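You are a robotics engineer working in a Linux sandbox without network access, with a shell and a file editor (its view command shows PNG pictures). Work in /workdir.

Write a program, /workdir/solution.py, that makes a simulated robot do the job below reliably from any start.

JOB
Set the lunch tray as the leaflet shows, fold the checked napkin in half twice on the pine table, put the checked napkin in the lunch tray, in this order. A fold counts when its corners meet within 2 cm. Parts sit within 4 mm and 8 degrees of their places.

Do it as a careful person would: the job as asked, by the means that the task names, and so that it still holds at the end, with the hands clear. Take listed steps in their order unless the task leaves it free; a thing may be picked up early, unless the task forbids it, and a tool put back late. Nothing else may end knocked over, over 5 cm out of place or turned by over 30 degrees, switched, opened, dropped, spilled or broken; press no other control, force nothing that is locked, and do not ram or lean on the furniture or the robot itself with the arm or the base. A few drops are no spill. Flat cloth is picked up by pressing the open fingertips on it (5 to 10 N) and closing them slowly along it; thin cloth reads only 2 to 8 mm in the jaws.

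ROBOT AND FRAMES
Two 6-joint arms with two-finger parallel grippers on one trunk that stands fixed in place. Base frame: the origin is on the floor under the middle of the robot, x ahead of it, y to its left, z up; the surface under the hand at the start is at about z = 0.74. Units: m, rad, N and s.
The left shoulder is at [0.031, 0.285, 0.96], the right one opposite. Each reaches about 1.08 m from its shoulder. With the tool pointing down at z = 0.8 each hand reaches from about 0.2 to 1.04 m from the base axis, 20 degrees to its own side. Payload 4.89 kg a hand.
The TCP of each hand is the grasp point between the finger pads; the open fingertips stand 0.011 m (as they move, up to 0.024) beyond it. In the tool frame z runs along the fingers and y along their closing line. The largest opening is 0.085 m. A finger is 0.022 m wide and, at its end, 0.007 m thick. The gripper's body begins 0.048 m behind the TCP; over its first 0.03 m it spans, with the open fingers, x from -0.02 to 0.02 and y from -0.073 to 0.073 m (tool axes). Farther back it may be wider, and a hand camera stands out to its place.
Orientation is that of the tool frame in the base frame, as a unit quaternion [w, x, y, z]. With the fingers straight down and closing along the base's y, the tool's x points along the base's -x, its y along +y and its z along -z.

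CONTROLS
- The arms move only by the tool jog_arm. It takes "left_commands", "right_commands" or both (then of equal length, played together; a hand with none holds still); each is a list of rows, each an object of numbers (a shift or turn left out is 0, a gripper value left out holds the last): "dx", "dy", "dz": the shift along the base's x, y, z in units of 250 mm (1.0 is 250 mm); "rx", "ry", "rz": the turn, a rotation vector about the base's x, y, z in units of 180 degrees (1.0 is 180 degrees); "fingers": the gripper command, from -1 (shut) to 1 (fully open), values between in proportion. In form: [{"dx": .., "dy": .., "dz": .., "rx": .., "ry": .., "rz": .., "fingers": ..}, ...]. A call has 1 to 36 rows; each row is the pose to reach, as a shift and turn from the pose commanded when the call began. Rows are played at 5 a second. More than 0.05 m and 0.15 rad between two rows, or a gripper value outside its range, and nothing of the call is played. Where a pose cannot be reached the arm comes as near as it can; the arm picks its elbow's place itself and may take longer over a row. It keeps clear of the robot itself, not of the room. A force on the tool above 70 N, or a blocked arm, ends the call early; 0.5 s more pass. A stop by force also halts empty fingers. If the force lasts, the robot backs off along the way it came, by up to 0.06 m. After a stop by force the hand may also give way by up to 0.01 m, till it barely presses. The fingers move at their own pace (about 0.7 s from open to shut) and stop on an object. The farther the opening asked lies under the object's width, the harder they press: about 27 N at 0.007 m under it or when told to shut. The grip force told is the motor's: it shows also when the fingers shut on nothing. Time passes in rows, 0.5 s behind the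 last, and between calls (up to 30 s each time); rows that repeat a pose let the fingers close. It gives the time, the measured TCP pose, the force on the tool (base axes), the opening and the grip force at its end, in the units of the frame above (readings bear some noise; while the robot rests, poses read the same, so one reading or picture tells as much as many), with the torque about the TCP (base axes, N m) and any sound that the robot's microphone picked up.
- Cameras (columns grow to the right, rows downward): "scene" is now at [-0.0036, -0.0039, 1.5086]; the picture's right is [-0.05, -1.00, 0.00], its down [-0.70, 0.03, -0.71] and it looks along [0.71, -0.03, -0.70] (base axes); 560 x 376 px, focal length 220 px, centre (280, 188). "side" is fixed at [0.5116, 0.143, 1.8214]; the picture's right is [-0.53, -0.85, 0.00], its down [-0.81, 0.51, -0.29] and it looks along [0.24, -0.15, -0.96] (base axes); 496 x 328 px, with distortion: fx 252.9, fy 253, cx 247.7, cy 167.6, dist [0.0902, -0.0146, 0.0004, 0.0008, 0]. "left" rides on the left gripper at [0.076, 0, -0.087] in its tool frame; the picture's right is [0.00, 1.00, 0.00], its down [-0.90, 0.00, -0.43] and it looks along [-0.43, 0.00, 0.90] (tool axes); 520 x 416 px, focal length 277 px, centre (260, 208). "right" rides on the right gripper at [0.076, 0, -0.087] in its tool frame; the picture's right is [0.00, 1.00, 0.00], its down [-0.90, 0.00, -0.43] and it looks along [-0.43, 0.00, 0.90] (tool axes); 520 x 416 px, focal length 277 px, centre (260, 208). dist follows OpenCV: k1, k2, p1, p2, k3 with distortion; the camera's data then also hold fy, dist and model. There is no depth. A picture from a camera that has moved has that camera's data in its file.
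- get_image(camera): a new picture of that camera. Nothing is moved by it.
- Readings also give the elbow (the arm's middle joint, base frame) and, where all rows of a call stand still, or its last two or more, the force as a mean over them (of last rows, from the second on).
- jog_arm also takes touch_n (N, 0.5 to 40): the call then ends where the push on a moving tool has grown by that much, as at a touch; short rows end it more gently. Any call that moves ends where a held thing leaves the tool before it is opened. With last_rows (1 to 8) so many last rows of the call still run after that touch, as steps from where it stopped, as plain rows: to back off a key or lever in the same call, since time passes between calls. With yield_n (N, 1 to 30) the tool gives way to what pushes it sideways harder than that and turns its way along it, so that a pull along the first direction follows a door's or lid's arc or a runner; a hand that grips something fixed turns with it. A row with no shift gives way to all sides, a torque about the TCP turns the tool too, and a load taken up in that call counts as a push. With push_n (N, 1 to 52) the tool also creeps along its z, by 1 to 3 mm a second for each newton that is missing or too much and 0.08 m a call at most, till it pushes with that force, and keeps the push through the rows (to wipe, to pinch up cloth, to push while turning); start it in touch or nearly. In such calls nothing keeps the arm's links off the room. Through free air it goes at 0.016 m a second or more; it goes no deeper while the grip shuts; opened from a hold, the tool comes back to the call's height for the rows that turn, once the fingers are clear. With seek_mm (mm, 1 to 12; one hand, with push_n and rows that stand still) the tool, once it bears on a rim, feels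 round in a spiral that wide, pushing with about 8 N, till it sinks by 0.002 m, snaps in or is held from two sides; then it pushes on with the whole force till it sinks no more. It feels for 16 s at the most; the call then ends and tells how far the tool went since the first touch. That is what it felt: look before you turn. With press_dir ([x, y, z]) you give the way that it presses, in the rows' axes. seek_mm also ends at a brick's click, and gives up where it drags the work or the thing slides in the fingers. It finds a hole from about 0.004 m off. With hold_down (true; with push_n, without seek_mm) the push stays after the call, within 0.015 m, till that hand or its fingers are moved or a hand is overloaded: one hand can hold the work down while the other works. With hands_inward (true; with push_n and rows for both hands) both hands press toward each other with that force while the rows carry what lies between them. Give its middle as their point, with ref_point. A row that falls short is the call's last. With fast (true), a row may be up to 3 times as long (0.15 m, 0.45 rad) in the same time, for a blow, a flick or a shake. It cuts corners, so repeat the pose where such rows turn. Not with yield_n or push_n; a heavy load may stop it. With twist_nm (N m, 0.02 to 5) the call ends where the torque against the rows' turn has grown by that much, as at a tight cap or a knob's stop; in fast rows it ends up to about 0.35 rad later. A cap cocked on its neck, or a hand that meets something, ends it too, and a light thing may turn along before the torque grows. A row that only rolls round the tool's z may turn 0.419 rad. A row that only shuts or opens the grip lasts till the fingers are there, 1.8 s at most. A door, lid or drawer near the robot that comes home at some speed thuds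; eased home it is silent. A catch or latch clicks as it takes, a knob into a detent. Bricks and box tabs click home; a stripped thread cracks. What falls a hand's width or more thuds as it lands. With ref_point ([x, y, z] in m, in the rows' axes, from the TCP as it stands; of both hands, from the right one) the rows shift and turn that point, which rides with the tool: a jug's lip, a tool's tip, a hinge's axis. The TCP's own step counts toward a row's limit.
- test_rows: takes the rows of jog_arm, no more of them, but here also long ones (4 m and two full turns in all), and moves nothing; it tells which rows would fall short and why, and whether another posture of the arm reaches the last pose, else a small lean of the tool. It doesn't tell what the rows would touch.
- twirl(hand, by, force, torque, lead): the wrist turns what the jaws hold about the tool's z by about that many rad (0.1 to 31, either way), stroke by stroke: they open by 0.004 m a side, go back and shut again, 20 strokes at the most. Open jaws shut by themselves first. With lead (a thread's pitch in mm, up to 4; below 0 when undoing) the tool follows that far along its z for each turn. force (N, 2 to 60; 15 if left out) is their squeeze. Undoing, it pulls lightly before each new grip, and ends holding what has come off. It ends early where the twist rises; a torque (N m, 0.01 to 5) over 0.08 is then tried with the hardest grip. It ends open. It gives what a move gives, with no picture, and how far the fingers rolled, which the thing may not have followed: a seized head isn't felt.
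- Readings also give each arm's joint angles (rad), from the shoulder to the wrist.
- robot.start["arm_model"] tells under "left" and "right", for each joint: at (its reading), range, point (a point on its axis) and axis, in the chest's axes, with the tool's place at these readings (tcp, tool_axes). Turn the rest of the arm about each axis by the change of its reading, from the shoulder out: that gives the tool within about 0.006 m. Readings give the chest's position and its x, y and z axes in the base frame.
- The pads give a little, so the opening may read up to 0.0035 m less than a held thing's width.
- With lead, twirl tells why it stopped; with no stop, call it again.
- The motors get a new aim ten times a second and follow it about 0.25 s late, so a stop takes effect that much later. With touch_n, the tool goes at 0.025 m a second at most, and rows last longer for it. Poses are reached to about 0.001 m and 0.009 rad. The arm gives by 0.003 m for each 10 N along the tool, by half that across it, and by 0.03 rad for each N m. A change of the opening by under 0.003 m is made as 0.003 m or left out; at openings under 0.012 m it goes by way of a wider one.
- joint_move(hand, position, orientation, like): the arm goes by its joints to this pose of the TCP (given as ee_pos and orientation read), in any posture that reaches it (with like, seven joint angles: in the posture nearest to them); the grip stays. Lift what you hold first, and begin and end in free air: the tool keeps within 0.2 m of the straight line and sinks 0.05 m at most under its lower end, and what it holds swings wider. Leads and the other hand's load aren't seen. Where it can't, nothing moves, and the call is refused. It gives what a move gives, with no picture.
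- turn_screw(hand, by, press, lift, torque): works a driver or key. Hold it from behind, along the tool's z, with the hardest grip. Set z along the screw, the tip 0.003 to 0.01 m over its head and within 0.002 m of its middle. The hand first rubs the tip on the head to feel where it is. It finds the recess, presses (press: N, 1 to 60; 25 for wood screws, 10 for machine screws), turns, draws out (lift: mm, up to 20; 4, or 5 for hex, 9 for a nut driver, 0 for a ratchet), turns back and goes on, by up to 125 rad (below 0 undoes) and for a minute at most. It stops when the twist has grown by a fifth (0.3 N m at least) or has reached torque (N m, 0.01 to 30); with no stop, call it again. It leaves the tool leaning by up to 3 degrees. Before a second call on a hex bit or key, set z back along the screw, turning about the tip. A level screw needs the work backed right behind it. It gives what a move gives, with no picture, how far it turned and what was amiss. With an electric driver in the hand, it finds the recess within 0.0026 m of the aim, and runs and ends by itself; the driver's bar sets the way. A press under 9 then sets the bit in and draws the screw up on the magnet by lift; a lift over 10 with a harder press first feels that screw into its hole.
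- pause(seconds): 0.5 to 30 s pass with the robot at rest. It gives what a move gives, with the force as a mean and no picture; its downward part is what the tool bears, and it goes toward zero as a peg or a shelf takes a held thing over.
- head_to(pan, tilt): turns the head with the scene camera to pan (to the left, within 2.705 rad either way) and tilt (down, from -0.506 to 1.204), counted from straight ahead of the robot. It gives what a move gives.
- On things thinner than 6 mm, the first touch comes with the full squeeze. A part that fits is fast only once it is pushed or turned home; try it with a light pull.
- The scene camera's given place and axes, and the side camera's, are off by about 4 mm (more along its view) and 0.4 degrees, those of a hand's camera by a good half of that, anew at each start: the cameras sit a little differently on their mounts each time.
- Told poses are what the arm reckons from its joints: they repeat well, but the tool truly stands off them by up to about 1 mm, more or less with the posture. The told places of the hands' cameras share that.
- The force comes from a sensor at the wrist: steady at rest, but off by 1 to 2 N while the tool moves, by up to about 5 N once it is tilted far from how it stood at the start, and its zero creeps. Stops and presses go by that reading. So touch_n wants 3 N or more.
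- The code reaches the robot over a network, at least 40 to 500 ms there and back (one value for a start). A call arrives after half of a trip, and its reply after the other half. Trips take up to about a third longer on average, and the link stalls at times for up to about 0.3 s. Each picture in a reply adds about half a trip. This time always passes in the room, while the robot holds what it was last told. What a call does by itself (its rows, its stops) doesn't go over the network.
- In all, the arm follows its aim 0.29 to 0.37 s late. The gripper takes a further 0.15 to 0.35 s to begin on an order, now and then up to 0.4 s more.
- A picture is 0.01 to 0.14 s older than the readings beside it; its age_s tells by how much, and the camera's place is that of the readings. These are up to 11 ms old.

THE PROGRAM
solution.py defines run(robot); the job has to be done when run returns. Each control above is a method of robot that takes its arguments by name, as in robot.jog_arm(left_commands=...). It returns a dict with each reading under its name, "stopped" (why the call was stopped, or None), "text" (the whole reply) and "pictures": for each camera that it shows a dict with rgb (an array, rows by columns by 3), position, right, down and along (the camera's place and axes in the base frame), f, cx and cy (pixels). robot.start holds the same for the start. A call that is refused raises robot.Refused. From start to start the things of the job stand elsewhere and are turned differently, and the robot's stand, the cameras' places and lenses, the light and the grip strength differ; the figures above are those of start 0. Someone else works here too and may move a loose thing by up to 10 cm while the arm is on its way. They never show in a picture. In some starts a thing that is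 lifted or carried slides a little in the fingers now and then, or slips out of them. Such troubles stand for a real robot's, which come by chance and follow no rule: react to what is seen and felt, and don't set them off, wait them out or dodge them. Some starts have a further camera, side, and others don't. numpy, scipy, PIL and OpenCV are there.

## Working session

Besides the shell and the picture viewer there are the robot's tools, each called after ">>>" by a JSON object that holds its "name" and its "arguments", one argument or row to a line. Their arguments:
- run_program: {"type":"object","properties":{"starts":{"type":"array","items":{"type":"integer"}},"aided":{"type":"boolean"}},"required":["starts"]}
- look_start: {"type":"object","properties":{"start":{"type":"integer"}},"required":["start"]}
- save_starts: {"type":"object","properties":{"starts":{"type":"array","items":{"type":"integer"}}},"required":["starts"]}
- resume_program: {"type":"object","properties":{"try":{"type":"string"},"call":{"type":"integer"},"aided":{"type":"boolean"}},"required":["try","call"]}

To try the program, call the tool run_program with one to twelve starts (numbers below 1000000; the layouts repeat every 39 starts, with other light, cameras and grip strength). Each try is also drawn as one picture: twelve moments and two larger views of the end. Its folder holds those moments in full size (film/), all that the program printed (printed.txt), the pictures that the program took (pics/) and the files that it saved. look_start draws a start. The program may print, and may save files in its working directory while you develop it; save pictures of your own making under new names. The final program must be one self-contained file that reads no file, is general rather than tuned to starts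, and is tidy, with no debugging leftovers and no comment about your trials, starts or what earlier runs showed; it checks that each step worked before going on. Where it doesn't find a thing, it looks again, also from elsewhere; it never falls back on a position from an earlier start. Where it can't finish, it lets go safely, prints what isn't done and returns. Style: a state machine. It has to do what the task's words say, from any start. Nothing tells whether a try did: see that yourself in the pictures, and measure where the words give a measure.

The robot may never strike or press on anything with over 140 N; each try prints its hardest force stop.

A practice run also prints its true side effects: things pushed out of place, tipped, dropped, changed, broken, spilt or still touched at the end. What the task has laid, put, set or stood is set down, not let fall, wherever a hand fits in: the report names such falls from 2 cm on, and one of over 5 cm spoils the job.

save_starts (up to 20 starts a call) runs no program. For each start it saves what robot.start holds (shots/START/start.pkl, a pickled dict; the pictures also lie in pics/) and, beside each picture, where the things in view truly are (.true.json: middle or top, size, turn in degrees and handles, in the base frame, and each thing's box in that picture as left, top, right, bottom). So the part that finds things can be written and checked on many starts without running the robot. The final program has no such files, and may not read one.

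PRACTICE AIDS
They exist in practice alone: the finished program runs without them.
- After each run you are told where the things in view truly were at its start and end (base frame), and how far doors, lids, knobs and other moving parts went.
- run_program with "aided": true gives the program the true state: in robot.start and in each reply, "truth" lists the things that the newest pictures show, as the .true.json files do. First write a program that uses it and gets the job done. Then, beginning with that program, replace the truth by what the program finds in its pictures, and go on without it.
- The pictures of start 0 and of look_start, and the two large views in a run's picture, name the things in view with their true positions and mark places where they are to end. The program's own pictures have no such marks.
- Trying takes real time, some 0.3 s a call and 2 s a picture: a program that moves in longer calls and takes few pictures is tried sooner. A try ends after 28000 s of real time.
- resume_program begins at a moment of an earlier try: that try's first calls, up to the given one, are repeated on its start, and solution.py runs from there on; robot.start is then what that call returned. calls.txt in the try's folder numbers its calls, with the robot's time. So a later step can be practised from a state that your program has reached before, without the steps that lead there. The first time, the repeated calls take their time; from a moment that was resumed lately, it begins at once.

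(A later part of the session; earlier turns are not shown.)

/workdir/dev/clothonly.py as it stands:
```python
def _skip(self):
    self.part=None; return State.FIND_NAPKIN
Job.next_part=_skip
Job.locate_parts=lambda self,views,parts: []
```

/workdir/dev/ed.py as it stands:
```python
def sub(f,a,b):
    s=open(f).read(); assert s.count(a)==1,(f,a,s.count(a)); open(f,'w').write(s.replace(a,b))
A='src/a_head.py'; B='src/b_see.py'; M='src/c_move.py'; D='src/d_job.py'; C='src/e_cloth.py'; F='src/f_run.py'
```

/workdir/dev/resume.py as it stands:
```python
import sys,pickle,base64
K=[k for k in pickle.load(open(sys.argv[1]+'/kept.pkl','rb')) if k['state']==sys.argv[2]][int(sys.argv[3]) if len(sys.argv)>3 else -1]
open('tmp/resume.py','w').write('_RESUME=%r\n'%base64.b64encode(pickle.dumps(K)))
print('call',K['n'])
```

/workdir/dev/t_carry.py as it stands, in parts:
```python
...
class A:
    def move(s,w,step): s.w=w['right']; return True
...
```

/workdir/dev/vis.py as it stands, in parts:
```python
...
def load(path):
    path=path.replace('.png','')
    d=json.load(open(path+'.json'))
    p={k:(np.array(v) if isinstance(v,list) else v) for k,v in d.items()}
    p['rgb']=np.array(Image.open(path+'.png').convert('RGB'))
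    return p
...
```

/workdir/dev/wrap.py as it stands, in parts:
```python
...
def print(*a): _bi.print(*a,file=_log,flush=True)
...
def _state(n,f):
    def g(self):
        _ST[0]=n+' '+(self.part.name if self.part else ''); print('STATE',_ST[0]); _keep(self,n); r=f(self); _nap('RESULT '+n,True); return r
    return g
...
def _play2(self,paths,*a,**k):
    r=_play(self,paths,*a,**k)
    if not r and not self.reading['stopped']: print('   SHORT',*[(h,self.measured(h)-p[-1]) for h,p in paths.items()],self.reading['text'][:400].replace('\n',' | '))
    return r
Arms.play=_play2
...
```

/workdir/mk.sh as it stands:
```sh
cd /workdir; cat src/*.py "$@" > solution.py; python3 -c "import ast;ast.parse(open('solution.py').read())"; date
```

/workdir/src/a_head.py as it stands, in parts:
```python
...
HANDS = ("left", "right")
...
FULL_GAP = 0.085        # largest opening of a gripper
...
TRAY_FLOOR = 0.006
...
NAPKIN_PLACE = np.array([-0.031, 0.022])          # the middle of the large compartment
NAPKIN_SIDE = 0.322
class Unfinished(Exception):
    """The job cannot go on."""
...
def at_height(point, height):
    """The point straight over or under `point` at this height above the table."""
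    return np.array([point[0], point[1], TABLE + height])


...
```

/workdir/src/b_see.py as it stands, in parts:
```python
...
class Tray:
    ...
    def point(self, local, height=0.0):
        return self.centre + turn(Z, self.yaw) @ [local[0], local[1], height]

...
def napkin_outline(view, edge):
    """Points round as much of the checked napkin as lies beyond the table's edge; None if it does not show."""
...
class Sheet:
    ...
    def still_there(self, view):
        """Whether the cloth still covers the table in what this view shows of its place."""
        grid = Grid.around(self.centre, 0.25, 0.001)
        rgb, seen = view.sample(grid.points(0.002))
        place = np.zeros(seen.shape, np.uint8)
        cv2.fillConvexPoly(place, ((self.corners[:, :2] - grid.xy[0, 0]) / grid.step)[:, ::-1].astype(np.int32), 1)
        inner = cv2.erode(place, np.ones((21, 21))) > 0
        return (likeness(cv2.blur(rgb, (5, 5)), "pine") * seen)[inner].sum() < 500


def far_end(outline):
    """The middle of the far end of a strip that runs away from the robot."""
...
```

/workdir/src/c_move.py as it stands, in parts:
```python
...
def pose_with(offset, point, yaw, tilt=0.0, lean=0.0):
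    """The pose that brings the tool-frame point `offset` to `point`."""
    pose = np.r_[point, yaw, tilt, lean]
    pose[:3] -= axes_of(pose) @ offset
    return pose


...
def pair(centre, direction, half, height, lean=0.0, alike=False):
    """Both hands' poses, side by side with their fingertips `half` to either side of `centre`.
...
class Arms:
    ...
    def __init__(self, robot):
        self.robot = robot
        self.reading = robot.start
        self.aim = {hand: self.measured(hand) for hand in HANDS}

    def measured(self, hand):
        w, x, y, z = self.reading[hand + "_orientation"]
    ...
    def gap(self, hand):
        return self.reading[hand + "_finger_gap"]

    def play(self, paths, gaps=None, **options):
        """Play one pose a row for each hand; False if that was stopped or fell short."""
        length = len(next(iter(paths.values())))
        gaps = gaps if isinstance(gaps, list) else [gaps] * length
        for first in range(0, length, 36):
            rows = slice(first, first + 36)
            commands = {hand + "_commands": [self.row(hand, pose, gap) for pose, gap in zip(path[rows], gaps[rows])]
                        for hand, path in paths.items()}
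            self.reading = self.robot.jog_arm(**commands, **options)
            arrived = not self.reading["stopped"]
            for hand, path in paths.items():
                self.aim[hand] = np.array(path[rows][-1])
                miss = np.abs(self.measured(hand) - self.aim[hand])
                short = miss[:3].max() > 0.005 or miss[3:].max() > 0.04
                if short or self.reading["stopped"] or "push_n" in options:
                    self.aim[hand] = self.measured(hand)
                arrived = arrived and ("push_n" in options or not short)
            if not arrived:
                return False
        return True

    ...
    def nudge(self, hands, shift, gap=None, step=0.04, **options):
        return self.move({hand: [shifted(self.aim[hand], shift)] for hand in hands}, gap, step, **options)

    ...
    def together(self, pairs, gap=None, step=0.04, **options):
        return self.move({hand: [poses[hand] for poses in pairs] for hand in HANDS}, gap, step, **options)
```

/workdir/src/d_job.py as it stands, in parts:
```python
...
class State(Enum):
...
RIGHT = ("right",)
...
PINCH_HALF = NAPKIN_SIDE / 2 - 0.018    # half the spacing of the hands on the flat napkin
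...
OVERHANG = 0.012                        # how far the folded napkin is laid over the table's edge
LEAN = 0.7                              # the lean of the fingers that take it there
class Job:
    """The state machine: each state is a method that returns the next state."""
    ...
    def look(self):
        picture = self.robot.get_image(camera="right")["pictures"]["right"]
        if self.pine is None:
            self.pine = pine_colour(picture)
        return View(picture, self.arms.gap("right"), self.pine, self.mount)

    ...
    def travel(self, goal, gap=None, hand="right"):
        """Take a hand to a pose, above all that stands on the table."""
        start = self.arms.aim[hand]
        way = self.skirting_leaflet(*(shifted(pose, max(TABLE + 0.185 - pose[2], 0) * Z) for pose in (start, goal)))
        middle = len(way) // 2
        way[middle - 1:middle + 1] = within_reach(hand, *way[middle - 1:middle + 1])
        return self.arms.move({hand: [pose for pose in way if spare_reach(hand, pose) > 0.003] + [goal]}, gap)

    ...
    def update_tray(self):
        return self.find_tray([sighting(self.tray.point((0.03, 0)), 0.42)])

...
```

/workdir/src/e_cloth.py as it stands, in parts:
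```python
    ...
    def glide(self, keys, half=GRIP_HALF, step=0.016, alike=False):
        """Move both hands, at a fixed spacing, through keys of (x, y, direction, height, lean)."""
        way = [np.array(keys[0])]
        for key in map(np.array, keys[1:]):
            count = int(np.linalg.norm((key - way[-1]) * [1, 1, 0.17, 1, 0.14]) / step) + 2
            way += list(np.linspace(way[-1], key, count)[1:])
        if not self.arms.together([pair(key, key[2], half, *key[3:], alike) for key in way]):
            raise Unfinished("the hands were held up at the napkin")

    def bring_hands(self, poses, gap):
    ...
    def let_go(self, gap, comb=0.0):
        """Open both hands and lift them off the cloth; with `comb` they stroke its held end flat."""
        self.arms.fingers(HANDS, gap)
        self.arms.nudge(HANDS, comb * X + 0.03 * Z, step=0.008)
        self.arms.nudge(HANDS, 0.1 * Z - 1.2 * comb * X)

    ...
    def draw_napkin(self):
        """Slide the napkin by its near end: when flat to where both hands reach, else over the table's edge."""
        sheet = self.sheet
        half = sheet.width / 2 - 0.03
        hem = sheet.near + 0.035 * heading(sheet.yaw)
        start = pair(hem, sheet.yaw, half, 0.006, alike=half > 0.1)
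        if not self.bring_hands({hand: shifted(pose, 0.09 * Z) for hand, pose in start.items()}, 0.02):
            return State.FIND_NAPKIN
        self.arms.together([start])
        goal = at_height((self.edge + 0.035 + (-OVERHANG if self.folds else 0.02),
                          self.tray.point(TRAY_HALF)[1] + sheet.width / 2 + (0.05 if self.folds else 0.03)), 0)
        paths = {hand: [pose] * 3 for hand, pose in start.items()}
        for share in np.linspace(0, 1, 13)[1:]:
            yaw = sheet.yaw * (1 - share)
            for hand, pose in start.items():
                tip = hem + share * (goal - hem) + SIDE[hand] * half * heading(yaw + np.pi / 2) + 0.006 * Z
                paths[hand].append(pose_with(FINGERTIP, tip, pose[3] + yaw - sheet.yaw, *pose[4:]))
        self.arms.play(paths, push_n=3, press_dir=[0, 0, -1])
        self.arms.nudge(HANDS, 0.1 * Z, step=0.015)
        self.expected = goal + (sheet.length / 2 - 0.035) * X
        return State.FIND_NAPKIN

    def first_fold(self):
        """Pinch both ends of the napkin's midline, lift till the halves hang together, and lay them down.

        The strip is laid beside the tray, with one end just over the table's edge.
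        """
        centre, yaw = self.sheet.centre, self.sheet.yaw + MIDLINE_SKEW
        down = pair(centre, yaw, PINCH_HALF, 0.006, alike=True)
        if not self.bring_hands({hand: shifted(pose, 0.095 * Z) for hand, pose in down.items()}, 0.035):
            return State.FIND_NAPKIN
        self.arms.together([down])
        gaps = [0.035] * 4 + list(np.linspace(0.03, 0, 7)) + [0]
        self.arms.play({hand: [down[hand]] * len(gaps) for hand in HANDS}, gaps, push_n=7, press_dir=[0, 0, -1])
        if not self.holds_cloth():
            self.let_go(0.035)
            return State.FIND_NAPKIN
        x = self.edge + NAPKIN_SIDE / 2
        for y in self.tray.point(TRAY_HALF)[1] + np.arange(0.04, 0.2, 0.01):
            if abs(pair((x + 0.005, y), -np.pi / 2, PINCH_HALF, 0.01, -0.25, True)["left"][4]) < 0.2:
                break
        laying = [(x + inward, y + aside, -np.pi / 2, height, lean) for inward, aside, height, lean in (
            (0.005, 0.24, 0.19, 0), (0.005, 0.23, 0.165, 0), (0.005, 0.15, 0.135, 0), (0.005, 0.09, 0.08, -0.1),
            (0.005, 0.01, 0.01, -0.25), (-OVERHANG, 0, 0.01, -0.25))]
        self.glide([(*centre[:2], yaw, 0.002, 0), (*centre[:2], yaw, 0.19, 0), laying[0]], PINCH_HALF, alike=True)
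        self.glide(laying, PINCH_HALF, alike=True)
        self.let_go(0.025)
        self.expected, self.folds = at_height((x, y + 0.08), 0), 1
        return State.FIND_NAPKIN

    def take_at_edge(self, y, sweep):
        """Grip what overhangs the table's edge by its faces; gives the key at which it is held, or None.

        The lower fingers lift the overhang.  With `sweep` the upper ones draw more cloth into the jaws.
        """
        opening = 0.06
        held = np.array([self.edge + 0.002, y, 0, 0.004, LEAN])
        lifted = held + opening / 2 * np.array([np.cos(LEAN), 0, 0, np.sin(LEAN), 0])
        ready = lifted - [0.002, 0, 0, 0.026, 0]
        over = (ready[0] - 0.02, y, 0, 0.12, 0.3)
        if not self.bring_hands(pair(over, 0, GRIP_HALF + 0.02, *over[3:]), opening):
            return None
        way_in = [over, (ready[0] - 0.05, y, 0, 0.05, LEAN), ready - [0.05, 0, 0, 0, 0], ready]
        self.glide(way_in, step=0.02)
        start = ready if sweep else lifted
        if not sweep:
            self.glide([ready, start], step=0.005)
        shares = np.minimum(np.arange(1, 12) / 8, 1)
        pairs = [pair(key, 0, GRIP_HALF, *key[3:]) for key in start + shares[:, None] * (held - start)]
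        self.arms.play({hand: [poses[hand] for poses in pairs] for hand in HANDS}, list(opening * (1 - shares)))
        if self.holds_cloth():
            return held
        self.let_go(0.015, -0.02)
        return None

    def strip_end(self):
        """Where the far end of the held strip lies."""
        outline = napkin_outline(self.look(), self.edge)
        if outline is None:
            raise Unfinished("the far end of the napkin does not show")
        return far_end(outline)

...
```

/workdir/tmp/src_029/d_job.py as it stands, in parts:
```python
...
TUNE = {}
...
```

```bash
cd /workdir && rm -rf tmp/src_036 && cp -r src tmp/src_036 && python3 - <<'E'
import sys; sys.path.insert(0,'dev')
from ed import *
sub(B,"[inner].sum() < 500","[inner].sum() < 300")
sub(M,"""        self.aim = {hand: self.measured(hand) for hand in HANDS}

""","""        self.aim = {}
        self.take_bearings()

    def take_bearings(self):
        \"\"\"Count the following moves from where the hands stand; they have to be at rest in free air.\"\"\"
        self.aim = {hand: self.measured(hand) for hand in HANDS}

""")
sub(M,"short = miss[:3].max() > 0.005 or miss[3:].max() > 0.04","short = miss[:3].max() > 0.009 or miss[3:].max() > 0.05")
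sub(C,"""        self.arms.nudge(HANDS, 0.1 * Z, step=0.015)
        self.expected""","""        self.arms.nudge(HANDS, 0.1 * Z, step=0.015)
        self.arms.take_bearings()
        self.expected""")
sub(C,"""            (0.005, 0.24, 0.19, 0), (0.005, 0.23, 0.165, 0), (0.005, 0.15, 0.135, 0), (0.005, 0.09, 0.08, -0.1),
            (0.005, 0.01, 0.01, -0.25), (-OVERHANG, 0, 0.01, -0.25))]""","""            (0.005, 0.24, 0.19, 0), (0.005, 0.23, 0.162, 0), (0.005, 0.15, 0.132, 0), (0.005, 0.09, 0.077, -0.1),
            (0.005, 0.01, 0.007, -0.25), (-OVERHANG, 0, 0.007, -0.25))]""")
sub(C,"""        self.glide(laying, PINCH_HALF, alike=True)
""","""        self.arms.take_bearings()
        self.glide(laying, PINCH_HALF, alike=True)
""")
sub(C,"""            self.let_go(0.035)
""","""            self.let_go(0.035)
            self.arms.take_bearings()
""")
sub(C,"held = np.array([self.edge + 0.002, y, 0, 0.004, LEAN])","held = np.array([self.edge + 0.002, y, 0, 0.001, LEAN])")
E
cat > dev/exp19.py <<'E'

def _rel(tag,x=None):
    x=TRUTH['pine table_top']['top'][0]-0.36 if x is None else x
    C=(np.array(TRUTH['checked napkin']['own_corners'])*1000).round().astype(int)
    print('REL',tag,' '.join('(%d %d %d)'%(c[0]-1000*x,c[1]-C[0,1],c[2]-740) for c in C),'=%d'%max(np.linalg.norm(p-q) for p in C for q in C))
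def _near_end(self):
    outline = napkin_outline(self.look(), self.edge-0.06)
    flip=np.array([-1,1,1]); e=far_end(outline*flip)*flip
    print('REL near_end %.1f  true y %.1f'%(1000*(e[0]-self.edge),1000*(TRUTH['checked napkin']['own_corners'][0][1]-e[1])))
    return e
def _sf(self):
    T=TUNE.get
    _rel('strip')
    held = self.take_at_edge(self.sheet.near[1], sweep=True)
    if held is None:
        return State.FIND_NAPKIN
    _rel('held %.1f %.1f'%(1000*self.arms.gap('left'),1000*self.arms.gap('right')))
    slack = held + [0.065, 0, 0, 0.09, -0.3]
    self.glide([held, slack])
    free = self.strip_end()[0] + 0.006 - held[0]
    in_jaws = NAPKIN_SIDE - free
    print('REL free %.4f'%free)
    def key(x,h,lean=0,y=0): return np.array([self.edge+x,held[1]+y,0,h,lean])
    o=T('o',0.03)
    self.glide([slack,key(-0.02,0.2,0.1),key(-0.025,free+0.02,0.1),key(-0.025,free-o,0.1)])
    _rel('hang')
    top=key(T('x',0.155),0.165)
    self.glide([key(-0.025,free-o,0.1),key(0.03,free-o-0.005),top],step=0.012)
    for _ in range(5):
        end=_near_end(self); _rel('laid %.0f'%(1000*(top[0]-self.edge)))
        excess=self.edge-T('ov',0.012)-end[0]
        if excess<0.003: break
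        self.glide([top,top+[excess,0,0,0,0]],step=0.008); top[0]+=excess
    x, aside = end[0] + in_jaws - T('d',0.003) - self.edge, end[1] - held[1]
    l=T('l',0.25)
    self.glide([top,key(x+0.09,0.122,0,0.4*aside),key(x+0.03,0.056,0.7*l,0.8*aside),key(x,T('h',0.0105),l,aside)],step=0.012)
    _rel('over')
    self.let_go(0.02, comb=-T('comb',0.025))
    _rel('TABLE')
    self.expected, self.folds = end + 0.08 * X, 2
    return State.FIND_NAPKIN
def _cn(self):
    T=TUNE.get
    self.update_tray()
    held = self.take_at_edge(self.sheet.near[1] + 0.003, sweep=T('sweep',False))
    if held is None:
        return State.FIND_NAPKIN
    _rel('held %.1f %.1f'%(1000*self.arms.gap('left'),1000*self.arms.gap('right')))
    hang = self.sheet.far[0] - held[0] + TRAY_FLOOR
    l=T('l3',0.5)
    laying = [(*self.tray.point(NAPKIN_PLACE+(beyond, 0))[:2], self.tray.yaw, height, l)
              for beyond, height in ((0.075, 0.19), (0.075, hang-0.01), (0.05, hang - 0.03), (-0.055, 0.018))]
    self.glide([held, (held[0] + 0.06, held[1], 0, 0.19, 0.3), laying[0]])
    _rel('hang')
    self.glide(laying)
    x=self.tray.point(NAPKIN_PLACE)[0]
    _rel('laid',x)
    self.let_go(0.02, comb=-T('comb3',0.018))
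    _rel('TRAY',x)
    return State.CHECK_NAPKIN
Job.second_fold=_state('SECOND_FOLD',_sf)
Job.carry_napkin=_state('CARRY_NAPKIN',_cn)
Job.check_tray=lambda self: State.DONE
E
sh mk.sh dev/wrap.py dev/clothonly.py dev/exp19.py
```

```text
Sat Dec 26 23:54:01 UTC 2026
```

>>> {"name": "run_program", "arguments": {
  "starts": [9,16,26,30],
  "aided": true
}}

```text
start 9: the program ran to its end; ended at 142 s after 47 calls; force stops 0; side effects: none; picture: runs/037_start9/film.png
truly, at the start (base frame, m): olive jar middle [0.665, -0.434, 0.766], turned 159.0 degrees; tiramisu jar middle [0.646, -0.243, 0.771], turned -2.0 degrees; small glass middle [0.723, -0.342, 0.777], turned 23.0 degrees; lemonade bottle middle [0.862, -0.354, 0.809], turned -94.0 degrees; salt cellar middle [0.936, -0.471, 0.768], turned -146.0 degrees; pepper pot middle [0.649, -0.147, 0.768], turned -162.0 degrees; checked napkin middle [0.773, 0.223, 0.74], its own corners [[0.61, 0.392, 0.741], [0.605, 0.07, 0.741], [0.928, 0.059, 0.741], [0.932, 0.382, 0.741]], 100% lying open; pine table top [0.942, 0.08, 0.74], turned -90.0 degrees; lunch tray top [0.813, -0.123, 0.746], turned -90.0 degrees; lunch tray middle [0.844, -0.145, 0.754], turned -90.0 degrees
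truly, at the end (base frame, m): olive jar middle [0.665, -0.434, 0.766], turned 159.0 degrees; tiramisu jar middle [0.646, -0.243, 0.771], turned -2.0 degrees; small glass middle [0.723, -0.342, 0.777], turned 23.0 degrees; lemonade bottle middle [0.862, -0.354, 0.809], turned -94.0 degrees; salt cellar middle [0.936, -0.471, 0.768], turned -146.0 degrees; pepper pot middle [0.649, -0.147, 0.768], turned -162.0 degrees; checked napkin middle [0.623, 0.095, 0.738], its own corners [[0.566, 0.175, 0.681], [0.571, 0.174, 0.746], [0.561, 0.171, 0.736], [0.565, 0.163, 0.682]], 23% lying open; pine table top [0.942, 0.08, 0.74], turned -90.0 degrees; lunch tray top [0.813, -0.123, 0.746], turned -90.0 degrees; lunch tray middle [0.844, -0.145, 0.754], turned -90.0 degrees

start 16: the program ran to its end; ended at 105 s after 37 calls; force stops 0; side effects: none; picture: runs/037_start16/film.png
truly, at the start (base frame, m): olive jar middle [0.69, -0.35, 0.766], turned 99.0 degrees; tiramisu jar middle [0.698, -0.135, 0.771], turned -131.0 degrees; small glass middle [0.937, -0.471, 0.777], turned -117.0 degrees; lemonade bottle middle [0.952, -0.383, 0.809], turned -106.0 degrees; salt cellar middle [0.674, -0.265, 0.768], turned -32.0 degrees; pepper pot middle [0.771, -0.473, 0.768], turned -137.0 degrees; checked napkin middle [0.867, 0.175, 0.74], its own corners [[0.702, 0.342, 0.741], [0.701, 0.02, 0.741], [1.024, 0.013, 0.741], [1.024, 0.336, 0.741]], 100% lying open; pine table top [0.992, 0.03, 0.74], turned -90.0 degrees; lunch tray top [0.863, -0.173, 0.746], turned -90.0 degrees; lunch tray middle [0.894, -0.195, 0.754], turned -90.0 degrees
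truly, at the end (base frame, m): olive jar middle [0.69, -0.35, 0.766], turned 99.0 degrees; tiramisu jar middle [0.698, -0.135, 0.771], turned -131.0 degrees; small glass middle [0.937, -0.471, 0.777], turned -117.0 degrees; lemonade bottle middle [0.952, -0.383, 0.809], turned -106.0 degrees; salt cellar middle [0.674, -0.265, 0.768], turned -32.0 degrees; pepper pot middle [0.771, -0.473, 0.768], turned -137.0 degrees; checked napkin middle [0.793, 0.336, 0.746], its own corners [[0.961, 0.349, 0.741], [0.643, 0.359, 0.741], [0.638, 0.343, 0.741], [0.945, 0.344, 0.741]], 36% lying open; pine table top [0.992, 0.03, 0.74], turned -90.0 degrees; lunch tray top [0.863, -0.173, 0.746], turned -90.0 degrees

start 26: the program ran to its end; ended at 144 s after 47 calls; force stops 0; side effects: none; picture: runs/037_start26/film.png
truly, at the start (base frame, m): olive jar middle [0.638, -0.202, 0.766], turned 24.0 degrees; tiramisu jar middle [0.688, -0.379, 0.771], turned 71.0 degrees; small glass middle [0.737, -0.522, 0.777], turned 144.0 degrees; lemonade bottle middle [0.991, -0.396, 0.809], turned 11.0 degrees; salt cellar middle [0.668, -0.488, 0.768], turned -6.0 degrees; pepper pot middle [0.865, -0.37, 0.768], turned 49.0 degrees; checked napkin middle [0.815, 0.164, 0.74], its own corners [[0.669, 0.35, 0.741], [0.633, 0.029, 0.741], [0.953, -0.014, 0.741], [0.989, 0.307, 0.741]], 100% lying open; pine table top [0.942, 0.03, 0.74], turned -90.0 degrees; lunch tray top [0.813, -0.173, 0.746], turned -90.0 degrees; lunch tray middle [0.844, -0.195, 0.754], turned -90.0 degrees
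truly, at the end (base frame, m): olive jar middle [0.638, -0.202, 0.766], turned 24.0 degrees; tiramisu jar middle [0.688, -0.379, 0.771], turned 71.0 degrees; small glass middle [0.737, -0.522, 0.777], turned 144.0 degrees; lemonade bottle middle [0.991, -0.396, 0.809], turned 11.0 degrees; salt cellar middle [0.668, -0.488, 0.768], turned -6.0 degrees; pepper pot middle [0.865, -0.37, 0.768], turned 49.0 degrees; checked napkin middle [0.622, 0.064, 0.739], its own corners [[0.568, 0.145, 0.683], [0.564, 0.143, 0.743], [0.562, 0.139, 0.729], [0.564, 0.132, 0.685]], 23% lying open; pine table top [0.942, 0.03, 0.74], turned -90.0 degrees; lunch tray top [0.813, -0.173, 0.746], turned -90.0 degrees; lunch tray middle [0.844, -0.195, 0.754], turned -90.0 degrees

start 30: the program ran to its end; ended at 135 s after 47 calls; force stops 0; side effects: none; picture: runs/037_start30/film.png
truly, at the start (base frame, m): olive jar middle [0.607, -0.153, 0.766], turned -106.0 degrees; tiramisu jar middle [0.584, -0.238, 0.771], turned 163.0 degrees; small glass middle [0.678, -0.473, 0.777], turned -105.0 degrees; lemonade bottle middle [0.818, -0.486, 0.809], turned 110.0 degrees; salt cellar middle [0.626, -0.371, 0.768], turned 4.0 degrees; pepper pot middle [0.908, -0.375, 0.768], turned 63.0 degrees; checked napkin middle [0.769, 0.175, 0.74], its own corners [[0.546, 0.252, 0.741], [0.688, -0.038, 0.741], [0.981, 0.099, 0.741], [0.838, 0.389, 0.741]], 100% lying open; pine table top [0.892, 0.03, 0.74], turned -90.0 degrees; lunch tray top [0.763, -0.173, 0.746], turned -90.0 degrees; lunch tray middle [0.794, -0.195, 0.754], turned -90.0 degrees
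truly, at the end (base frame, m): olive jar middle [0.607, -0.153, 0.766], turned -106.0 degrees; tiramisu jar middle [0.584, -0.238, 0.771], turned 163.0 degrees; small glass middle [0.678, -0.473, 0.777], turned -105.0 degrees; lemonade bottle middle [0.818, -0.486, 0.809], turned 110.0 degrees; salt cellar middle [0.626, -0.371, 0.768], turned 4.0 degrees; pepper pot middle [0.908, -0.375, 0.768], turned 63.0 degrees; checked napkin middle [0.573, 0.048, 0.74], its own corners [[0.525, 0.133, 0.687], [0.52, 0.128, 0.745], [0.513, 0.123, 0.733], [0.515, 0.119, 0.69]], 23% lying open; pine table top [0.892, 0.03, 0.74], turned -90.0 degrees; lunch tray top [0.763, -0.173, 0.746], turned -90.0 degrees; lunch tray middle [0.794, -0.195, 0.754], turned -90.0 degrees
```

```bash
cd /workdir; for d in runs/037_*; do echo == $d; grep -E "REL|Stopped|CRASH|Error|SHORT|STOP|sheet" $d/log.txt | cut -c1-200; done
```

```text
== runs/037_start16
    sheet Sheet([[700, 341], [700, 21], [1019, 16], [1022, 334]] L0.3205 W0.3192 yaw-0.019 fill0.92) 0
    sheet Sheet([[649, 286], [658, -33], [977, -30], [971, 289]] L0.3207 W0.3190 yaw0.009 fill0.92) 0
   SHORT ('left', array([ 0.0183,  0.2453,  0.1796, -0.0001,  0.1144,  0.2049])) ('right', array([ 0.0118,  0.2408,  0.1823,  0.0062, -0.2122,  0.0431])) t: 90.7 | left_ee_pos: [0.9392, 0.3354, 0.9499
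Stopped: the hands were held up at the napkin.  Not done: stand the olive jar in its pocket; stand the tiramisu jar in its pocket; stand the small glass in its pocket; stand the lemonade bottle in its
   SHORT ('right', array([-0.0003,  0.0004, -0.027 , -0.002 ,  0.0002, -0.0002])) t: 105.0 | left_ee_pos: [0.9386, 0.3349, 0.9601] | left_orientation: [0.01, 0.0, 1.0, 0.003] | left_wrist_force: [-0.1
== runs/037_start26
    sheet Sheet([[668, 352], [632, 32], [949, -9], [988, 308]] L0.3212 W0.3204 yaw-0.134 fill0.91) 0
    sheet Sheet([[584, 144], [584, -17], [888, -19], [899, 141]] L0.3094 W0.1607 yaw-0.007 fill0.93) 1
REL strip (317 0 2) (-7 1 2) (-16 -3 -3) (306 -6 1) =333
REL held 3.5 3.2 (302 0 2) (-11 -6 19) (-14 -9 21) (295 -7 1) =316
REL free 0.3030
REL hang (-13 0 -26) (-26 -8 295) (-27 -11 299) (-24 -10 -22) =325
REL near_end -4.0  true y 80.0
REL laid 155 (-9 0 -55) (156 -8 187) (155 -12 191) (-15 -13 -52) =296
REL over (-17 0 -53) (7 -5 33) (6 -8 36) (-21 -14 -51) =92
REL TABLE (-14 0 -57) (-18 -2 3) (-20 -6 -11) (-18 -13 -55) =60
    sheet Sheet([[584, 147], [584, -18], [692, -9], [698, 147]] L0.1111 W0.1607 yaw0.044 fill0.94) None
Stopped: the napkin lies neither flat nor neatly folded.  Not done: stand the olive jar in its pocket; stand the tiramisu jar in its pocket; stand the small glass in its pocket; stand the lemonade bot
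== runs/037_start30
    sheet Sheet([[547, 254], [688, -34], [977, 101], [839, 388]] L0.3202 W0.3196 yaw0.434 fill0.91) 0
    sheet Sheet([[535, 122], [535, -38], [840, -38], [851, 121]] L0.3104 W0.1596 yaw-0.002 fill0.93) 1
REL strip (318 0 2) (-5 0 2) (-16 -4 -3) (307 -7 1) =334
REL held 4.4 3.3 (302 0 2) (-12 -11 18) (-15 -14 20) (294 -9 1) =317
REL free 0.3010
REL hang (-16 0 -27) (-25 -14 294) (-26 -17 298) (-31 -10 -21) =325
REL near_end -4.0  true y 82.5
REL laid 155 (-7 0 -54) (157 -16 187) (156 -19 192) (-17 -13 -48) =295
REL over (-9 0 -52) (10 -7 33) (8 -10 37) (-17 -14 -50) =91
REL TABLE (-7 0 -53) (-12 -5 5) (-19 -10 -7) (-17 -14 -50) =58
    sheet Sheet([[535, 130], [535, -34], [641, -27], [653, 127]] L0.1115 W0.1595 yaw0.013 fill0.94) None
Stopped: the napkin lies neither flat nor neatly folded.  Not done: stand the olive jar in its pocket; stand the tiramisu jar in its pocket; stand the small glass in its pocket; stand the lemonade bot
== runs/037_start9
    sheet Sheet([[609, 391], [605, 71], [923, 62], [930, 380]] L0.3200 W0.3188 yaw-0.032 fill0.92) 0
    sheet Sheet([[584, 171], [584, 12], [888, 6], [900, 166]] L0.3098 W0.1594 yaw-0.017 fill0.93) 1
REL strip (320 0 2) (-4 4 2) (-13 2 -3) (310 -6 1) =333
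REL held 4.1 3.6 (303 0 2) (-10 -5 17) (-14 -7 20) (295 -6 1) =317
REL free 0.3010
REL hang (-22 0 -30) (-26 -5 290) (-27 -6 296) (-28 -7 -25) =326
REL near_end -4.0  true y 82.0
REL laid 155 (-9 0 -54) (156 -9 184) (155 -10 190) (-12 -12 -53) =294
REL over (-19 0 -56) (10 -2 30) (8 -3 36) (-22 -12 -55) =96
REL TABLE (-16 0 -59) (-11 -1 6) (-21 -4 -4) (-17 -12 -58) =65
    sheet Sheet([[584, 175], [584, 11], [694, 20], [698, 175]] L0.1117 W0.1595 yaw0.040 fill0.95) None
Stopped: the napkin lies neither flat nor neatly folded.  Not done: stand the olive jar in its pocket; stand the tiramisu jar in its pocket; stand the small glass in its pocket; stand the lemonade bot
```

```bash
cd /workdir && grep -A14 "STATE FIRST" runs/037_start16/log.txt | cut -c1-900;  grep -A14 "STATE FIRST" runs/035_start2005/log.txt | cut -c1-300
```

```text
STATE FIRST_FOLD 
  #25 t60 r36 [0.817, -0.0148, 0.8654] F[0.0, -0.6, 0.0] g0.0352  
  #26 t61 r1 [0.817, -0.0148, 0.8653] F[0.0, -1.0, -0.4] g0.0352  
  #27 picture right
    still_there True
  #28 t65 l15 [0.8102, 0.2705, 0.8653] F[-0.6, -0.3, 0.4] g0.0356  
  #29 t66 l4 [0.8096, 0.2707, 0.7707] F[-0.7, 0.0, 0.5] g0.0356 r4 [0.8176, -0.0149, 0.7698] F[-0.8, 0.0, 0.3] g0.0352  
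  #30 t81 l12 [0.8113, 0.2703, 0.7654] F[1.1, -0.4, 7.0] g0.0016 r12 [0.8177, -0.0144, 0.7652] F[-0.8, 1.2, 6.2] g0.0016 {'push_n': 7, 'press_dir': [0, 0, -1]} 
      nap (35 289 1) (43 -34 1) (332 -34 1) (323 290 1) spread 439
  #31 t89 l36 [0.9393, 0.3355, 0.9499] F[-1.3, -0.5, 0.0] g0.0020 r36 [0.6505, 0.3203, 0.9481] F[0.2, 0.4, 0.0] g0.0016  
      nap (331 338 41) (11 340 42) (9 326 36) (318 325 40) spread 322
  #32 t90 l2 [0.9392, 0.3354, 0.9499] F[-1.3, -0.5, 0.3] g0.0020 r2 [0.6498, 0.3288, 0.9486] F[0.4, 0.9, -0.5] g0.0016  
      nap (331 339 41) (11 353 43) (8 337 37) (317 327 40) spread 323
  #33 t91 l25 [0.9392, 0.3354, 0.9499] F[-2.0, -0.4, 0.0] g0.0020 r25 [0.6498, 0.33, 0.9526] F[-0.4, 0.6, -0.6] g0.0016  
      nap (329 341 41) (10 356 48) (7 341 41) (315 327 39) spread 322
STATE FIRST_FOLD 
  #115 t232 r36 [0.8215, -0.0105, 0.8636] F[0.1, 0.1, 0.6] g0.0351  
  #116 t232 r1 [0.8214, -0.0105, 0.8638] F[0.0, 0.0, 0.7] g0.0351  
  #117 picture right
    still_there True
  #118 t237 l15 [0.8156, 0.2741, 0.8637] F[0.1, -0.5, 0.2] g0.0347  
  #119 t238 l4 [0.8159, 0.274, 0.7685] F[-0.2, -0.2, 0.1] g0.0347 r4 [0.8217, -0.0104, 0.7685] F[0.0, 0.3, 0.7] g0.0351  
  #120 t248 l12 [0.8163, 0.2744, 0.7653] F[0.9, -0.1, 6.9] g0.0023 r12 [0.8222, -0.0102, 0.7653] F[-0.2, 1.3, 6.7] g0.0035 {'push_n': 7, 'press_dir': [0, 0, -1]} 
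      nap (40 294 1) (48 -29 1) (337 -29 1) (329 295 1) spread 439
  #121 t256 l36 [0.9402, 0.3354, 0.9495] F[-0.8, -0.1, -0.1] g0.0023 r36 [0.6506, 0.3195, 0.9485] F[0.7, -0.1, 0.0] g0.0020  
      nap (333 336 40) (12 331 42) (5 318 38) (319 325 39) spread 328
  #122 t258 l2 [0.9399, 0.3339, 0.9493] F[-0.8, 0.0, -0.2] g0.0023 r2 [0.6495, 0.3264, 0.9482] F[0.6, 0.1, 0.0] g0.0020  
      nap (333 335 40) (14 350 43) (6 332 38) (318 325 39) spread 327
  #123 t263 l24 [0.9196, 0.0891, 0.7691] F[0.0, -0.8, 0.0] g0.0023 r24 [0.6379, 0.0861, 0.769] F[0.2, 0.7, 0.3] g0.0020  
      nap (318 239 2) (-6 239 2) (-16 236 -3) (307 235 1) spread 334
```

```bash
cd /workdir && python3 - <<'E'
import glob,json,collections
c=collections.defaultdict(list)
for s in range(39):
    t=None
    for f in glob.glob('shots/%d/pics/*.true.json'%s):
        j=json.load(open(f)); j=j if isinstance(j,list) else j.get('things',j)
        for x in j:
            if x['name']=='pine table' and 'top' in x: t=tuple(x['top'][:2])
    c[t].append(s)
for k in sorted(c,key=str): print(k,c[k])
E
cat dev/t_reach.py; cat dev/kin.py; cat runs/037_start16/printed.txt | head; python3 -c "
import pickle;s=pickle.load(open('shots/0/start.pkl','rb'));print(s['arm_model']['right'])"
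```

```text
(0.842, -0.02) [17]
(0.842, 0.03) [32]
(0.842, 0.08) [18, 23]
(0.842, 0.13) [2, 24, 25]
(0.842, 0.18) [1, 38]
(0.892, 0.03) [10, 30, 33, 37]
(0.892, 0.08) [11]
(0.892, 0.13) [34]
(0.892, 0.18) [4]
(0.942, -0.02) [14]
(0.942, 0.03) [26, 35]
(0.942, 0.08) [3, 9, 19, 36]
(0.942, 0.13) [7, 15, 21]
(0.942, 0.18) [8, 13, 22, 29]
(0.992, -0.02) [0, 6]
(0.992, 0.03) [16, 28]
(0.992, 0.08) [5, 20, 27, 31]
(0.992, 0.13) [12]
exec(''.join(open('src/%s.py'%n).read() for n in ('a_head','b_see','c_move')))
np.set_printoptions(precision=2,suppress=True,linewidth=200)
for tx in (0.842,0.92,0.992):
  for ty in (-0.02,0.08,0.18):
    E=tx-0.36; y=ty-0.225+0.13+0.04; x=E+0.161; s=''
    def f(p): return '%s%s%s'%(p['left'][4:],p['right'][4:],'' if min(spare_reach(h,p[h]) for h in HANDS)>0.01 else '!!')
    for inw,a,h,l in ((0.005,0.24,0.19,0),(0.005,0.01,0.01,-0.4)): s+=f(pair((x+inw,y+a),-np.pi/2,0.143,h,l,True))+' | '
    for xx,h,l in ((E-0.06,0.17,0.1),(E+0.12,0.014,-0.25)): s+=f(pair((xx,y+0.08),0,0.057,h,l))+' | '
    s+=f(pair((tx-0.129+0.085,ty-0.203),0,0.057,0.2,0.5))
    print(tx,ty,s)
import numpy as np
def ik(hand,p,R):
    """returns dict with slack (m of unused reach), j1, j5, j6"""
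    s=1 if hand=='left' else -1
    base=np.array([0.06,0.42*s,0.96]); z=R[:,2]
    W=p-0.242*z-base
    d=np.hypot(W[0],W[1]); az=np.arctan2(W[1],W[0])+s*np.arcsin(0.134/d)
    u=np.array([np.cos(az),np.sin(az),0]); n=np.array([-u[1],u[0],0])
    a5=np.cross(z,n); a5/=np.linalg.norm(a5)
    J=W-0.1*a5
    r=np.hypot(J@u,J[2])
    # roll of the tool about its z, zero when -x_tool lies along a5
    roll=np.arctan2(np.cross(a5,-R[:,0])@z,a5@-R[:,0])
    el=np.arccos(np.clip((r*r-0.425**2-0.392**2)/(2*0.425*0.392),-1,1))
    return dict(slack=0.8169-r,j1=-s*az,j6=-roll,el=el,r=r,j5=np.arccos(z@n),J=J+base,W=W+base,u=u,n=n,a5=a5)
if __name__=='__main__':
    from scipy.spatial.transform import Rotation as Rot
    DOWN=np.diag([-1.,1,-1]); Rz=lambda a:Rot.from_rotvec([0,0,a]).as_matrix(); Ry=lambda a:Rot.from_rotvec([0,a,0]).as_matrix()
    tool=lambda y,t=0:Rz(y)@Ry(-t)@DOWN
    for ang,tl,w in((0,0,.05),(0,.1,.038),(-1.57,.15,.062)):
        c=np.array([.68,.12,.95]); ey=Rz(ang)@[0,1,0]
        for h,s in(('left',1),('right',-1)):
            k=ik(h,c+s*w*ey,tool(ang-s*np.pi/2,tl)); print(h,{a:round(float(b),3) for a,b in k.items() if np.ndim(b)==0})
{'at': [-0.12322, 0.23527, 0.0, 1.56399, 1.80048, 1.57359, -0.12392], 'range': [[-2.96706, 2.96706], [-1.65806, 1.95477], [0.0, 0.0], [0.03491, 2.86234], [-1.15192, 4.76475], [-2.96706, 2.96706], [-3.05433, 3.05433]], 'point': [[0.06, -0.42, 0.0], [0.077, -0.283, 0.0], [0.077, -0.283, 0.0], [0.1592, -0.4252, 0.4133], [0.5381, -0.4721, 0.3245], [0.5537, -0.3461, 0.3245], [0.653, -0.3587, 0.2246]], 'axis': [[0.0, 0.0, 1.0], [0.1229, 0.9924, 0.0], [0.0, 0.0, 0.0], [0.1229, 0.9924, 0.0], [-0.1229, -0.9924, 0.0], [-0.9924, 0.1229, -0.0012], [0.0009, -0.0029, -1.0]], 'slides': [False, False, False, False, False, False, False], 'tcp':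 [0.6532, -0.3591, 0.0826], 'tool_axes': [[-1.0, -0.0008, -0.0009], [-0.0008, 1.0, -0.0029], [0.0009, -0.0029, -1.0]]}
```

```bash
cd /workdir && python3 - <<'E'
import sys; sys.path.insert(0,'dev')
from ed import *
sub(C,"(0.005, 0.24, 0.19, 0), (0.005, 0.23, 0.162, 0),","(0.005, 0.21, 0.19, 0), (0.005, 0.21, 0.155, 0),")
sub(C,"""        if not self.arms.together([pair(key, key[2], half, *key[3:], alike) for key in way]):
            raise Unfinished("the hands were held up at the napkin")
""","""        pairs = [pair(key, key[2], half, *key[3:], alike) for key in way]
        while pairs and not self.arms.together(pairs):
            misses = [max(np.linalg.norm((poses[hand] - self.arms.aim[hand])[:3]) for hand in HANDS) for poses in pairs]
            if self.arms.reading["stopped"] or min(misses) > 0.04:
                raise Unfinished("the hands were held up at the napkin")
            pairs = pairs[np.argmin(misses) + 2:]       # cut the corner that the arms do not reach
""")
sub('dev/exp19.py',"T('x',0.155)","T('x',0.178)")
sub('dev/wrap.py',"self.reading['text'][:400].replace('\\n',' | ')","[l for l in self.reading['text'].split('\\n') if len(l)>70]")
E
python3 dev/resume.py runs/037_start9 SECOND_FOLD; sh mk.sh dev/wrap.py dev/clothonly.py dev/exp19.py tmp/resume.py; cat > dev/r.sh <<'E'
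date; for d in runs/$1_*; do echo == $d $(grep -h TUNE $d/log.txt | cut -c6-); grep -E "${2:-REL|Stopped|CRASH|Error|SHORT|STOP}" $d/log.txt | cut -c1-${3:-160}; done
E
```

```text
call 28
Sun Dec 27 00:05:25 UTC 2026
```

>>> {"name": "resume_program", "arguments": {
  "try": "runs/037_start9",
  "call": 28,
  "aided": true
}}

```text
start 9: the program ran to its end; ended at 202 s after 35 calls; force stops 0; side effects: none; picture: runs/038_start9/film.png
truly, at the start (base frame, m): olive jar middle [0.665, -0.434, 0.766], turned 159.0 degrees; tiramisu jar middle [0.646, -0.243, 0.771], turned -2.0 degrees; small glass middle [0.723, -0.342, 0.777], turned 23.0 degrees; lemonade bottle middle [0.862, -0.354, 0.809], turned -94.0 degrees; salt cellar middle [0.936, -0.471, 0.768], turned -146.0 degrees; pepper pot middle [0.649, -0.147, 0.768], turned -162.0 degrees; checked napkin middle [0.773, 0.223, 0.74], its own corners [[0.61, 0.392, 0.741], [0.605, 0.07, 0.741], [0.928, 0.059, 0.741], [0.932, 0.382, 0.741]], 100% lying open; pine table top [0.942, 0.08, 0.74], turned -90.0 degrees; lunch tray top [0.813, -0.123, 0.746], turned -90.0 degrees; lunch tray middle [0.844, -0.145, 0.754], turned -90.0 degrees
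truly, at the end (base frame, m): olive jar middle [0.665, -0.434, 0.766], turned 159.0 degrees; tiramisu jar middle [0.646, -0.243, 0.771], turned -2.0 degrees; small glass middle [0.723, -0.342, 0.777], turned 23.0 degrees; lemonade bottle middle [0.862, -0.354, 0.809], turned -94.0 degrees; salt cellar middle [0.936, -0.471, 0.768], turned -146.0 degrees; pepper pot middle [0.649, -0.147, 0.768], turned -162.0 degrees; checked napkin middle [0.803, -0.128, 0.754], its own corners [[0.833, -0.131, 0.746], [0.746, -0.05, 0.762], [0.737, -0.054, 0.761], [0.722, -0.059, 0.747]], 24% lying open; pine table top [0.942, 0.08, 0.74], turned -90.0 degrees; lunch tray top [0.813, -0.123, 0.746], turned -90.0 degrees; lunch tray middle [0.844, -0.145, 0.754], turned -90.0 degrees
```

```bash
cd /workdir && sh dev/r.sh 038 "REL|Stopped|CRASH|Error|SHORT|STOP|sheet"
```

```text
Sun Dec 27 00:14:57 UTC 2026
== runs/038_start9 {}
REL strip (320 0 2) (-4 4 2) (-13 2 -3) (310 -6 1) =333
REL held 4.1 3.2 (305 0 2) (-10 -3 16) (-13 -6 19) (296 -6 1) =318
REL free 0.3020
REL hang (-23 0 -30) (-25 -4 291) (-27 -6 295) (-30 -5 -23) =325
REL near_end -4.0  true y 85.0
REL laid 178 (-14 0 -37) (179 -7 183) (178 -9 188) (-19 -10 -32) =295
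REL over (-13 0 -38) (10 -6 29) (8 -9 34) (-21 -12 -34) =75
REL TABLE (-12 0 -39) (-11 -7 6) (-19 -10 -5) (-21 -12 -35) =45
    sheet Sheet([[584, 171], [584, 10], [703, 16], [708, 173]] L0.1218 W0.1594 yaw0.033 fill0.95) 2
REL held 2.8 4.1 (-38 0 -15) (-4 0 16) (-10 -3 21) (-20 -6 -1) =46
REL hang (285 0 81) (300 90 201) (294 87 207) (293 84 161) =153
REL laid (20 0 7) (-60 83 29) (-65 80 35) (-79 76 7) =125
REL TRAY (20 0 6) (-66 81 22) (-75 77 21) (-90 72 7) =132
    sheet Sheet([[720, -33], [712, -222], [873, -208], [881, -43]] L0.1607 W0.1774 yaw0.009 fill0.83) 2
```

```bash
cd /workdir && cat > dev/exp20.py <<'E'

def _rel(tag,x=None):
    x=TRUTH['pine table_top']['top'][0]-0.36 if x is None else x
    C=(np.array(TRUTH['checked napkin']['own_corners'])*1000).round().astype(int)
    print('REL',tag,' '.join('(%d %d %d)'%(c[0]-1000*x,c[1]-C[0,1],c[2]-740) for c in C),'y%d'%C[0,1],'=%d'%max(np.linalg.norm(p-q) for p in C for q in C))
def _cn(self):
    A=self.arms; _rel('table')
    c=self.sheet.centre.copy()
    # one hand, open fingers on the diagonal through the four corners
    def one(c0,c1,y0,y1,f):
        P=lambda c,y,h: pose_with(np.array([0,0,0.011]),at_height(c,h),y)
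        self.travel(P(c0,y0,0.1),FULL_GAP); A.move({'right':[P(c0,y0,0.01)]})
        path=[P(c0,y0,0.01)]*4+[P(c0+s*(c1-c0),y0+s*(y1-y0),0.01) for s in np.linspace(0,1,17)[1:]]
        A.play({'right':path},push_n=f,press_dir=[0,0,-1]); _rel('pressed')
        A.nudge(RIGHT,0.1*Z,step=0.015); A.take_bearings(); self.look(); _rel('one hand')
    one(c,c+[0.05,0.03,0],3*np.pi/4,5*np.pi/4,4)
    c=c+[0.05,0.03,0]
    def two(c0,c1,d0,d1,f):
        P=lambda c,d,h: pair(c,d,0.07,h)
        self.travel(P(c0,d0,0.1)['right'],0.02); self.travel(P(c0,d0,0.1)['left'],0.02,'left'); A.together([P(c0,d0,0.01)])
        Q=[P(c0,d0,0.01)]*4+[P(c0+s*(c1-c0),d0+s*(d1-d0),0.01) for s in np.linspace(0,1,17)[1:]]
        A.play({h:[q[h] for q in Q] for h in HANDS},push_n=f,press_dir=[0,0,-1]); _rel('pressed')
        A.nudge(HANDS,0.1*Z,step=0.015); A.take_bearings(); self.look(); _rel('two hands')
    two(c,c-[0.05,0,0],np.pi/4,-np.pi/4,3)
    return State.DONE
Job.carry_napkin=_state('CARRY_NAPKIN',_cn)
E
sh mk.sh dev/wrap.py dev/clothonly.py dev/exp20.py tmp/resume.py
```

```text
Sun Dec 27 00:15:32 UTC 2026
```

>>> {"name": "resume_program", "arguments": {
  "try": "runs/037_start9",
  "call": 28,
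  "aided": true
}}

```text
start 9: the program ran to its end; ended at 172 s after 33 calls; force stops 0; side effects: none; picture: runs/039_start9/film.png
truly, at the start (base frame, m): olive jar middle [0.665, -0.434, 0.766], turned 159.0 degrees; tiramisu jar middle [0.646, -0.243, 0.771], turned -2.0 degrees; small glass middle [0.723, -0.342, 0.777], turned 23.0 degrees; lemonade bottle middle [0.862, -0.354, 0.809], turned -94.0 degrees; salt cellar middle [0.936, -0.471, 0.768], turned -146.0 degrees; pepper pot middle [0.649, -0.147, 0.768], turned -162.0 degrees; checked napkin middle [0.773, 0.223, 0.74], its own corners [[0.61, 0.392, 0.741], [0.605, 0.07, 0.741], [0.928, 0.059, 0.741], [0.932, 0.382, 0.741]], 100% lying open; pine table top [0.942, 0.08, 0.74], turned -90.0 degrees; lunch tray top [0.813, -0.123, 0.746], turned -90.0 degrees; lunch tray middle [0.844, -0.145, 0.754], turned -90.0 degrees
truly, at the end (base frame, m): olive jar middle [0.665, -0.434, 0.766], turned 159.0 degrees; tiramisu jar middle [0.646, -0.243, 0.771], turned -2.0 degrees; small glass middle [0.723, -0.342, 0.777], turned 23.0 degrees; lemonade bottle middle [0.862, -0.354, 0.809], turned -94.0 degrees; salt cellar middle [0.936, -0.471, 0.768], turned -146.0 degrees; pepper pot middle [0.649, -0.147, 0.768], turned -162.0 degrees; checked napkin middle [0.645, 0.121, 0.743], its own corners [[0.722, 0.201, 0.742], [0.725, 0.197, 0.742], [0.727, 0.199, 0.743], [0.715, 0.195, 0.741]], 27% lying open; pine table top [0.942, 0.08, 0.74], turned -90.0 degrees; lunch tray top [0.813, -0.123, 0.746], turned -90.0 degrees; lunch tray middle [0.844, -0.145, 0.754], turned -90.0 degrees; leaflet middle [1.133, 0.161, 0.873], turned -81.0 degrees
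```

```bash
cd /workdir && sh dev/r.sh 039 "REL|Stopped|CRASH|Error|SHORT|STOP|sheet|push_n" 220; ls runs/039*/pics
```

```text
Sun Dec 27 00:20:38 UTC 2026
== runs/039_start9 {}
    sheet Sheet([[584, 175], [584, 11], [734, 13], [724, 172]] L0.1451 W0.1615 yaw-0.005 fill0.92) 2
REL table (141 0 2) (144 -4 2) (145 -5 3) (134 -7 1) y176 =11
  #53 t150 r20 [0.7077, 0.1235, 0.7529] F[-0.5, -0.9, 4.9] g0.0855 {'push_n': 4, 'press_dir': [0, 0, -1]} 
REL pressed (49 0 2) (53 3 2) (52 3 3) (55 -8 1) y192 =11
REL one hand (48 0 2) (52 3 2) (51 3 3) (54 -8 1) y192 =11
  #59 t168 l20 [0.7057, 0.173, 0.7671] F[-0.6, 1.0, 3.7] g0.0204 r20 [0.6076, 0.073, 0.7666] F[1.0, -0.5, 1.3] g0.0200 {'push_n': 3, 'press_dir': [0, 0, -1]} 
REL pressed (140 0 2) (144 -4 2) (145 -2 3) (133 -6 0) y201 =13
REL two hands (140 0 2) (143 -4 2) (145 -2 3) (133 -6 1) y201 =12
042_right.json
042_right.png
045_right.json
045_right.png
052_right.json
052_right.png
054_right.json
054_right.png
057_right.json
057_right.png
059_right.json
059_right.png
061_right.json
061_right.png
071_right.json
071_right.png
077_right.json
077_right.png
085_right.json
085_right.png
```

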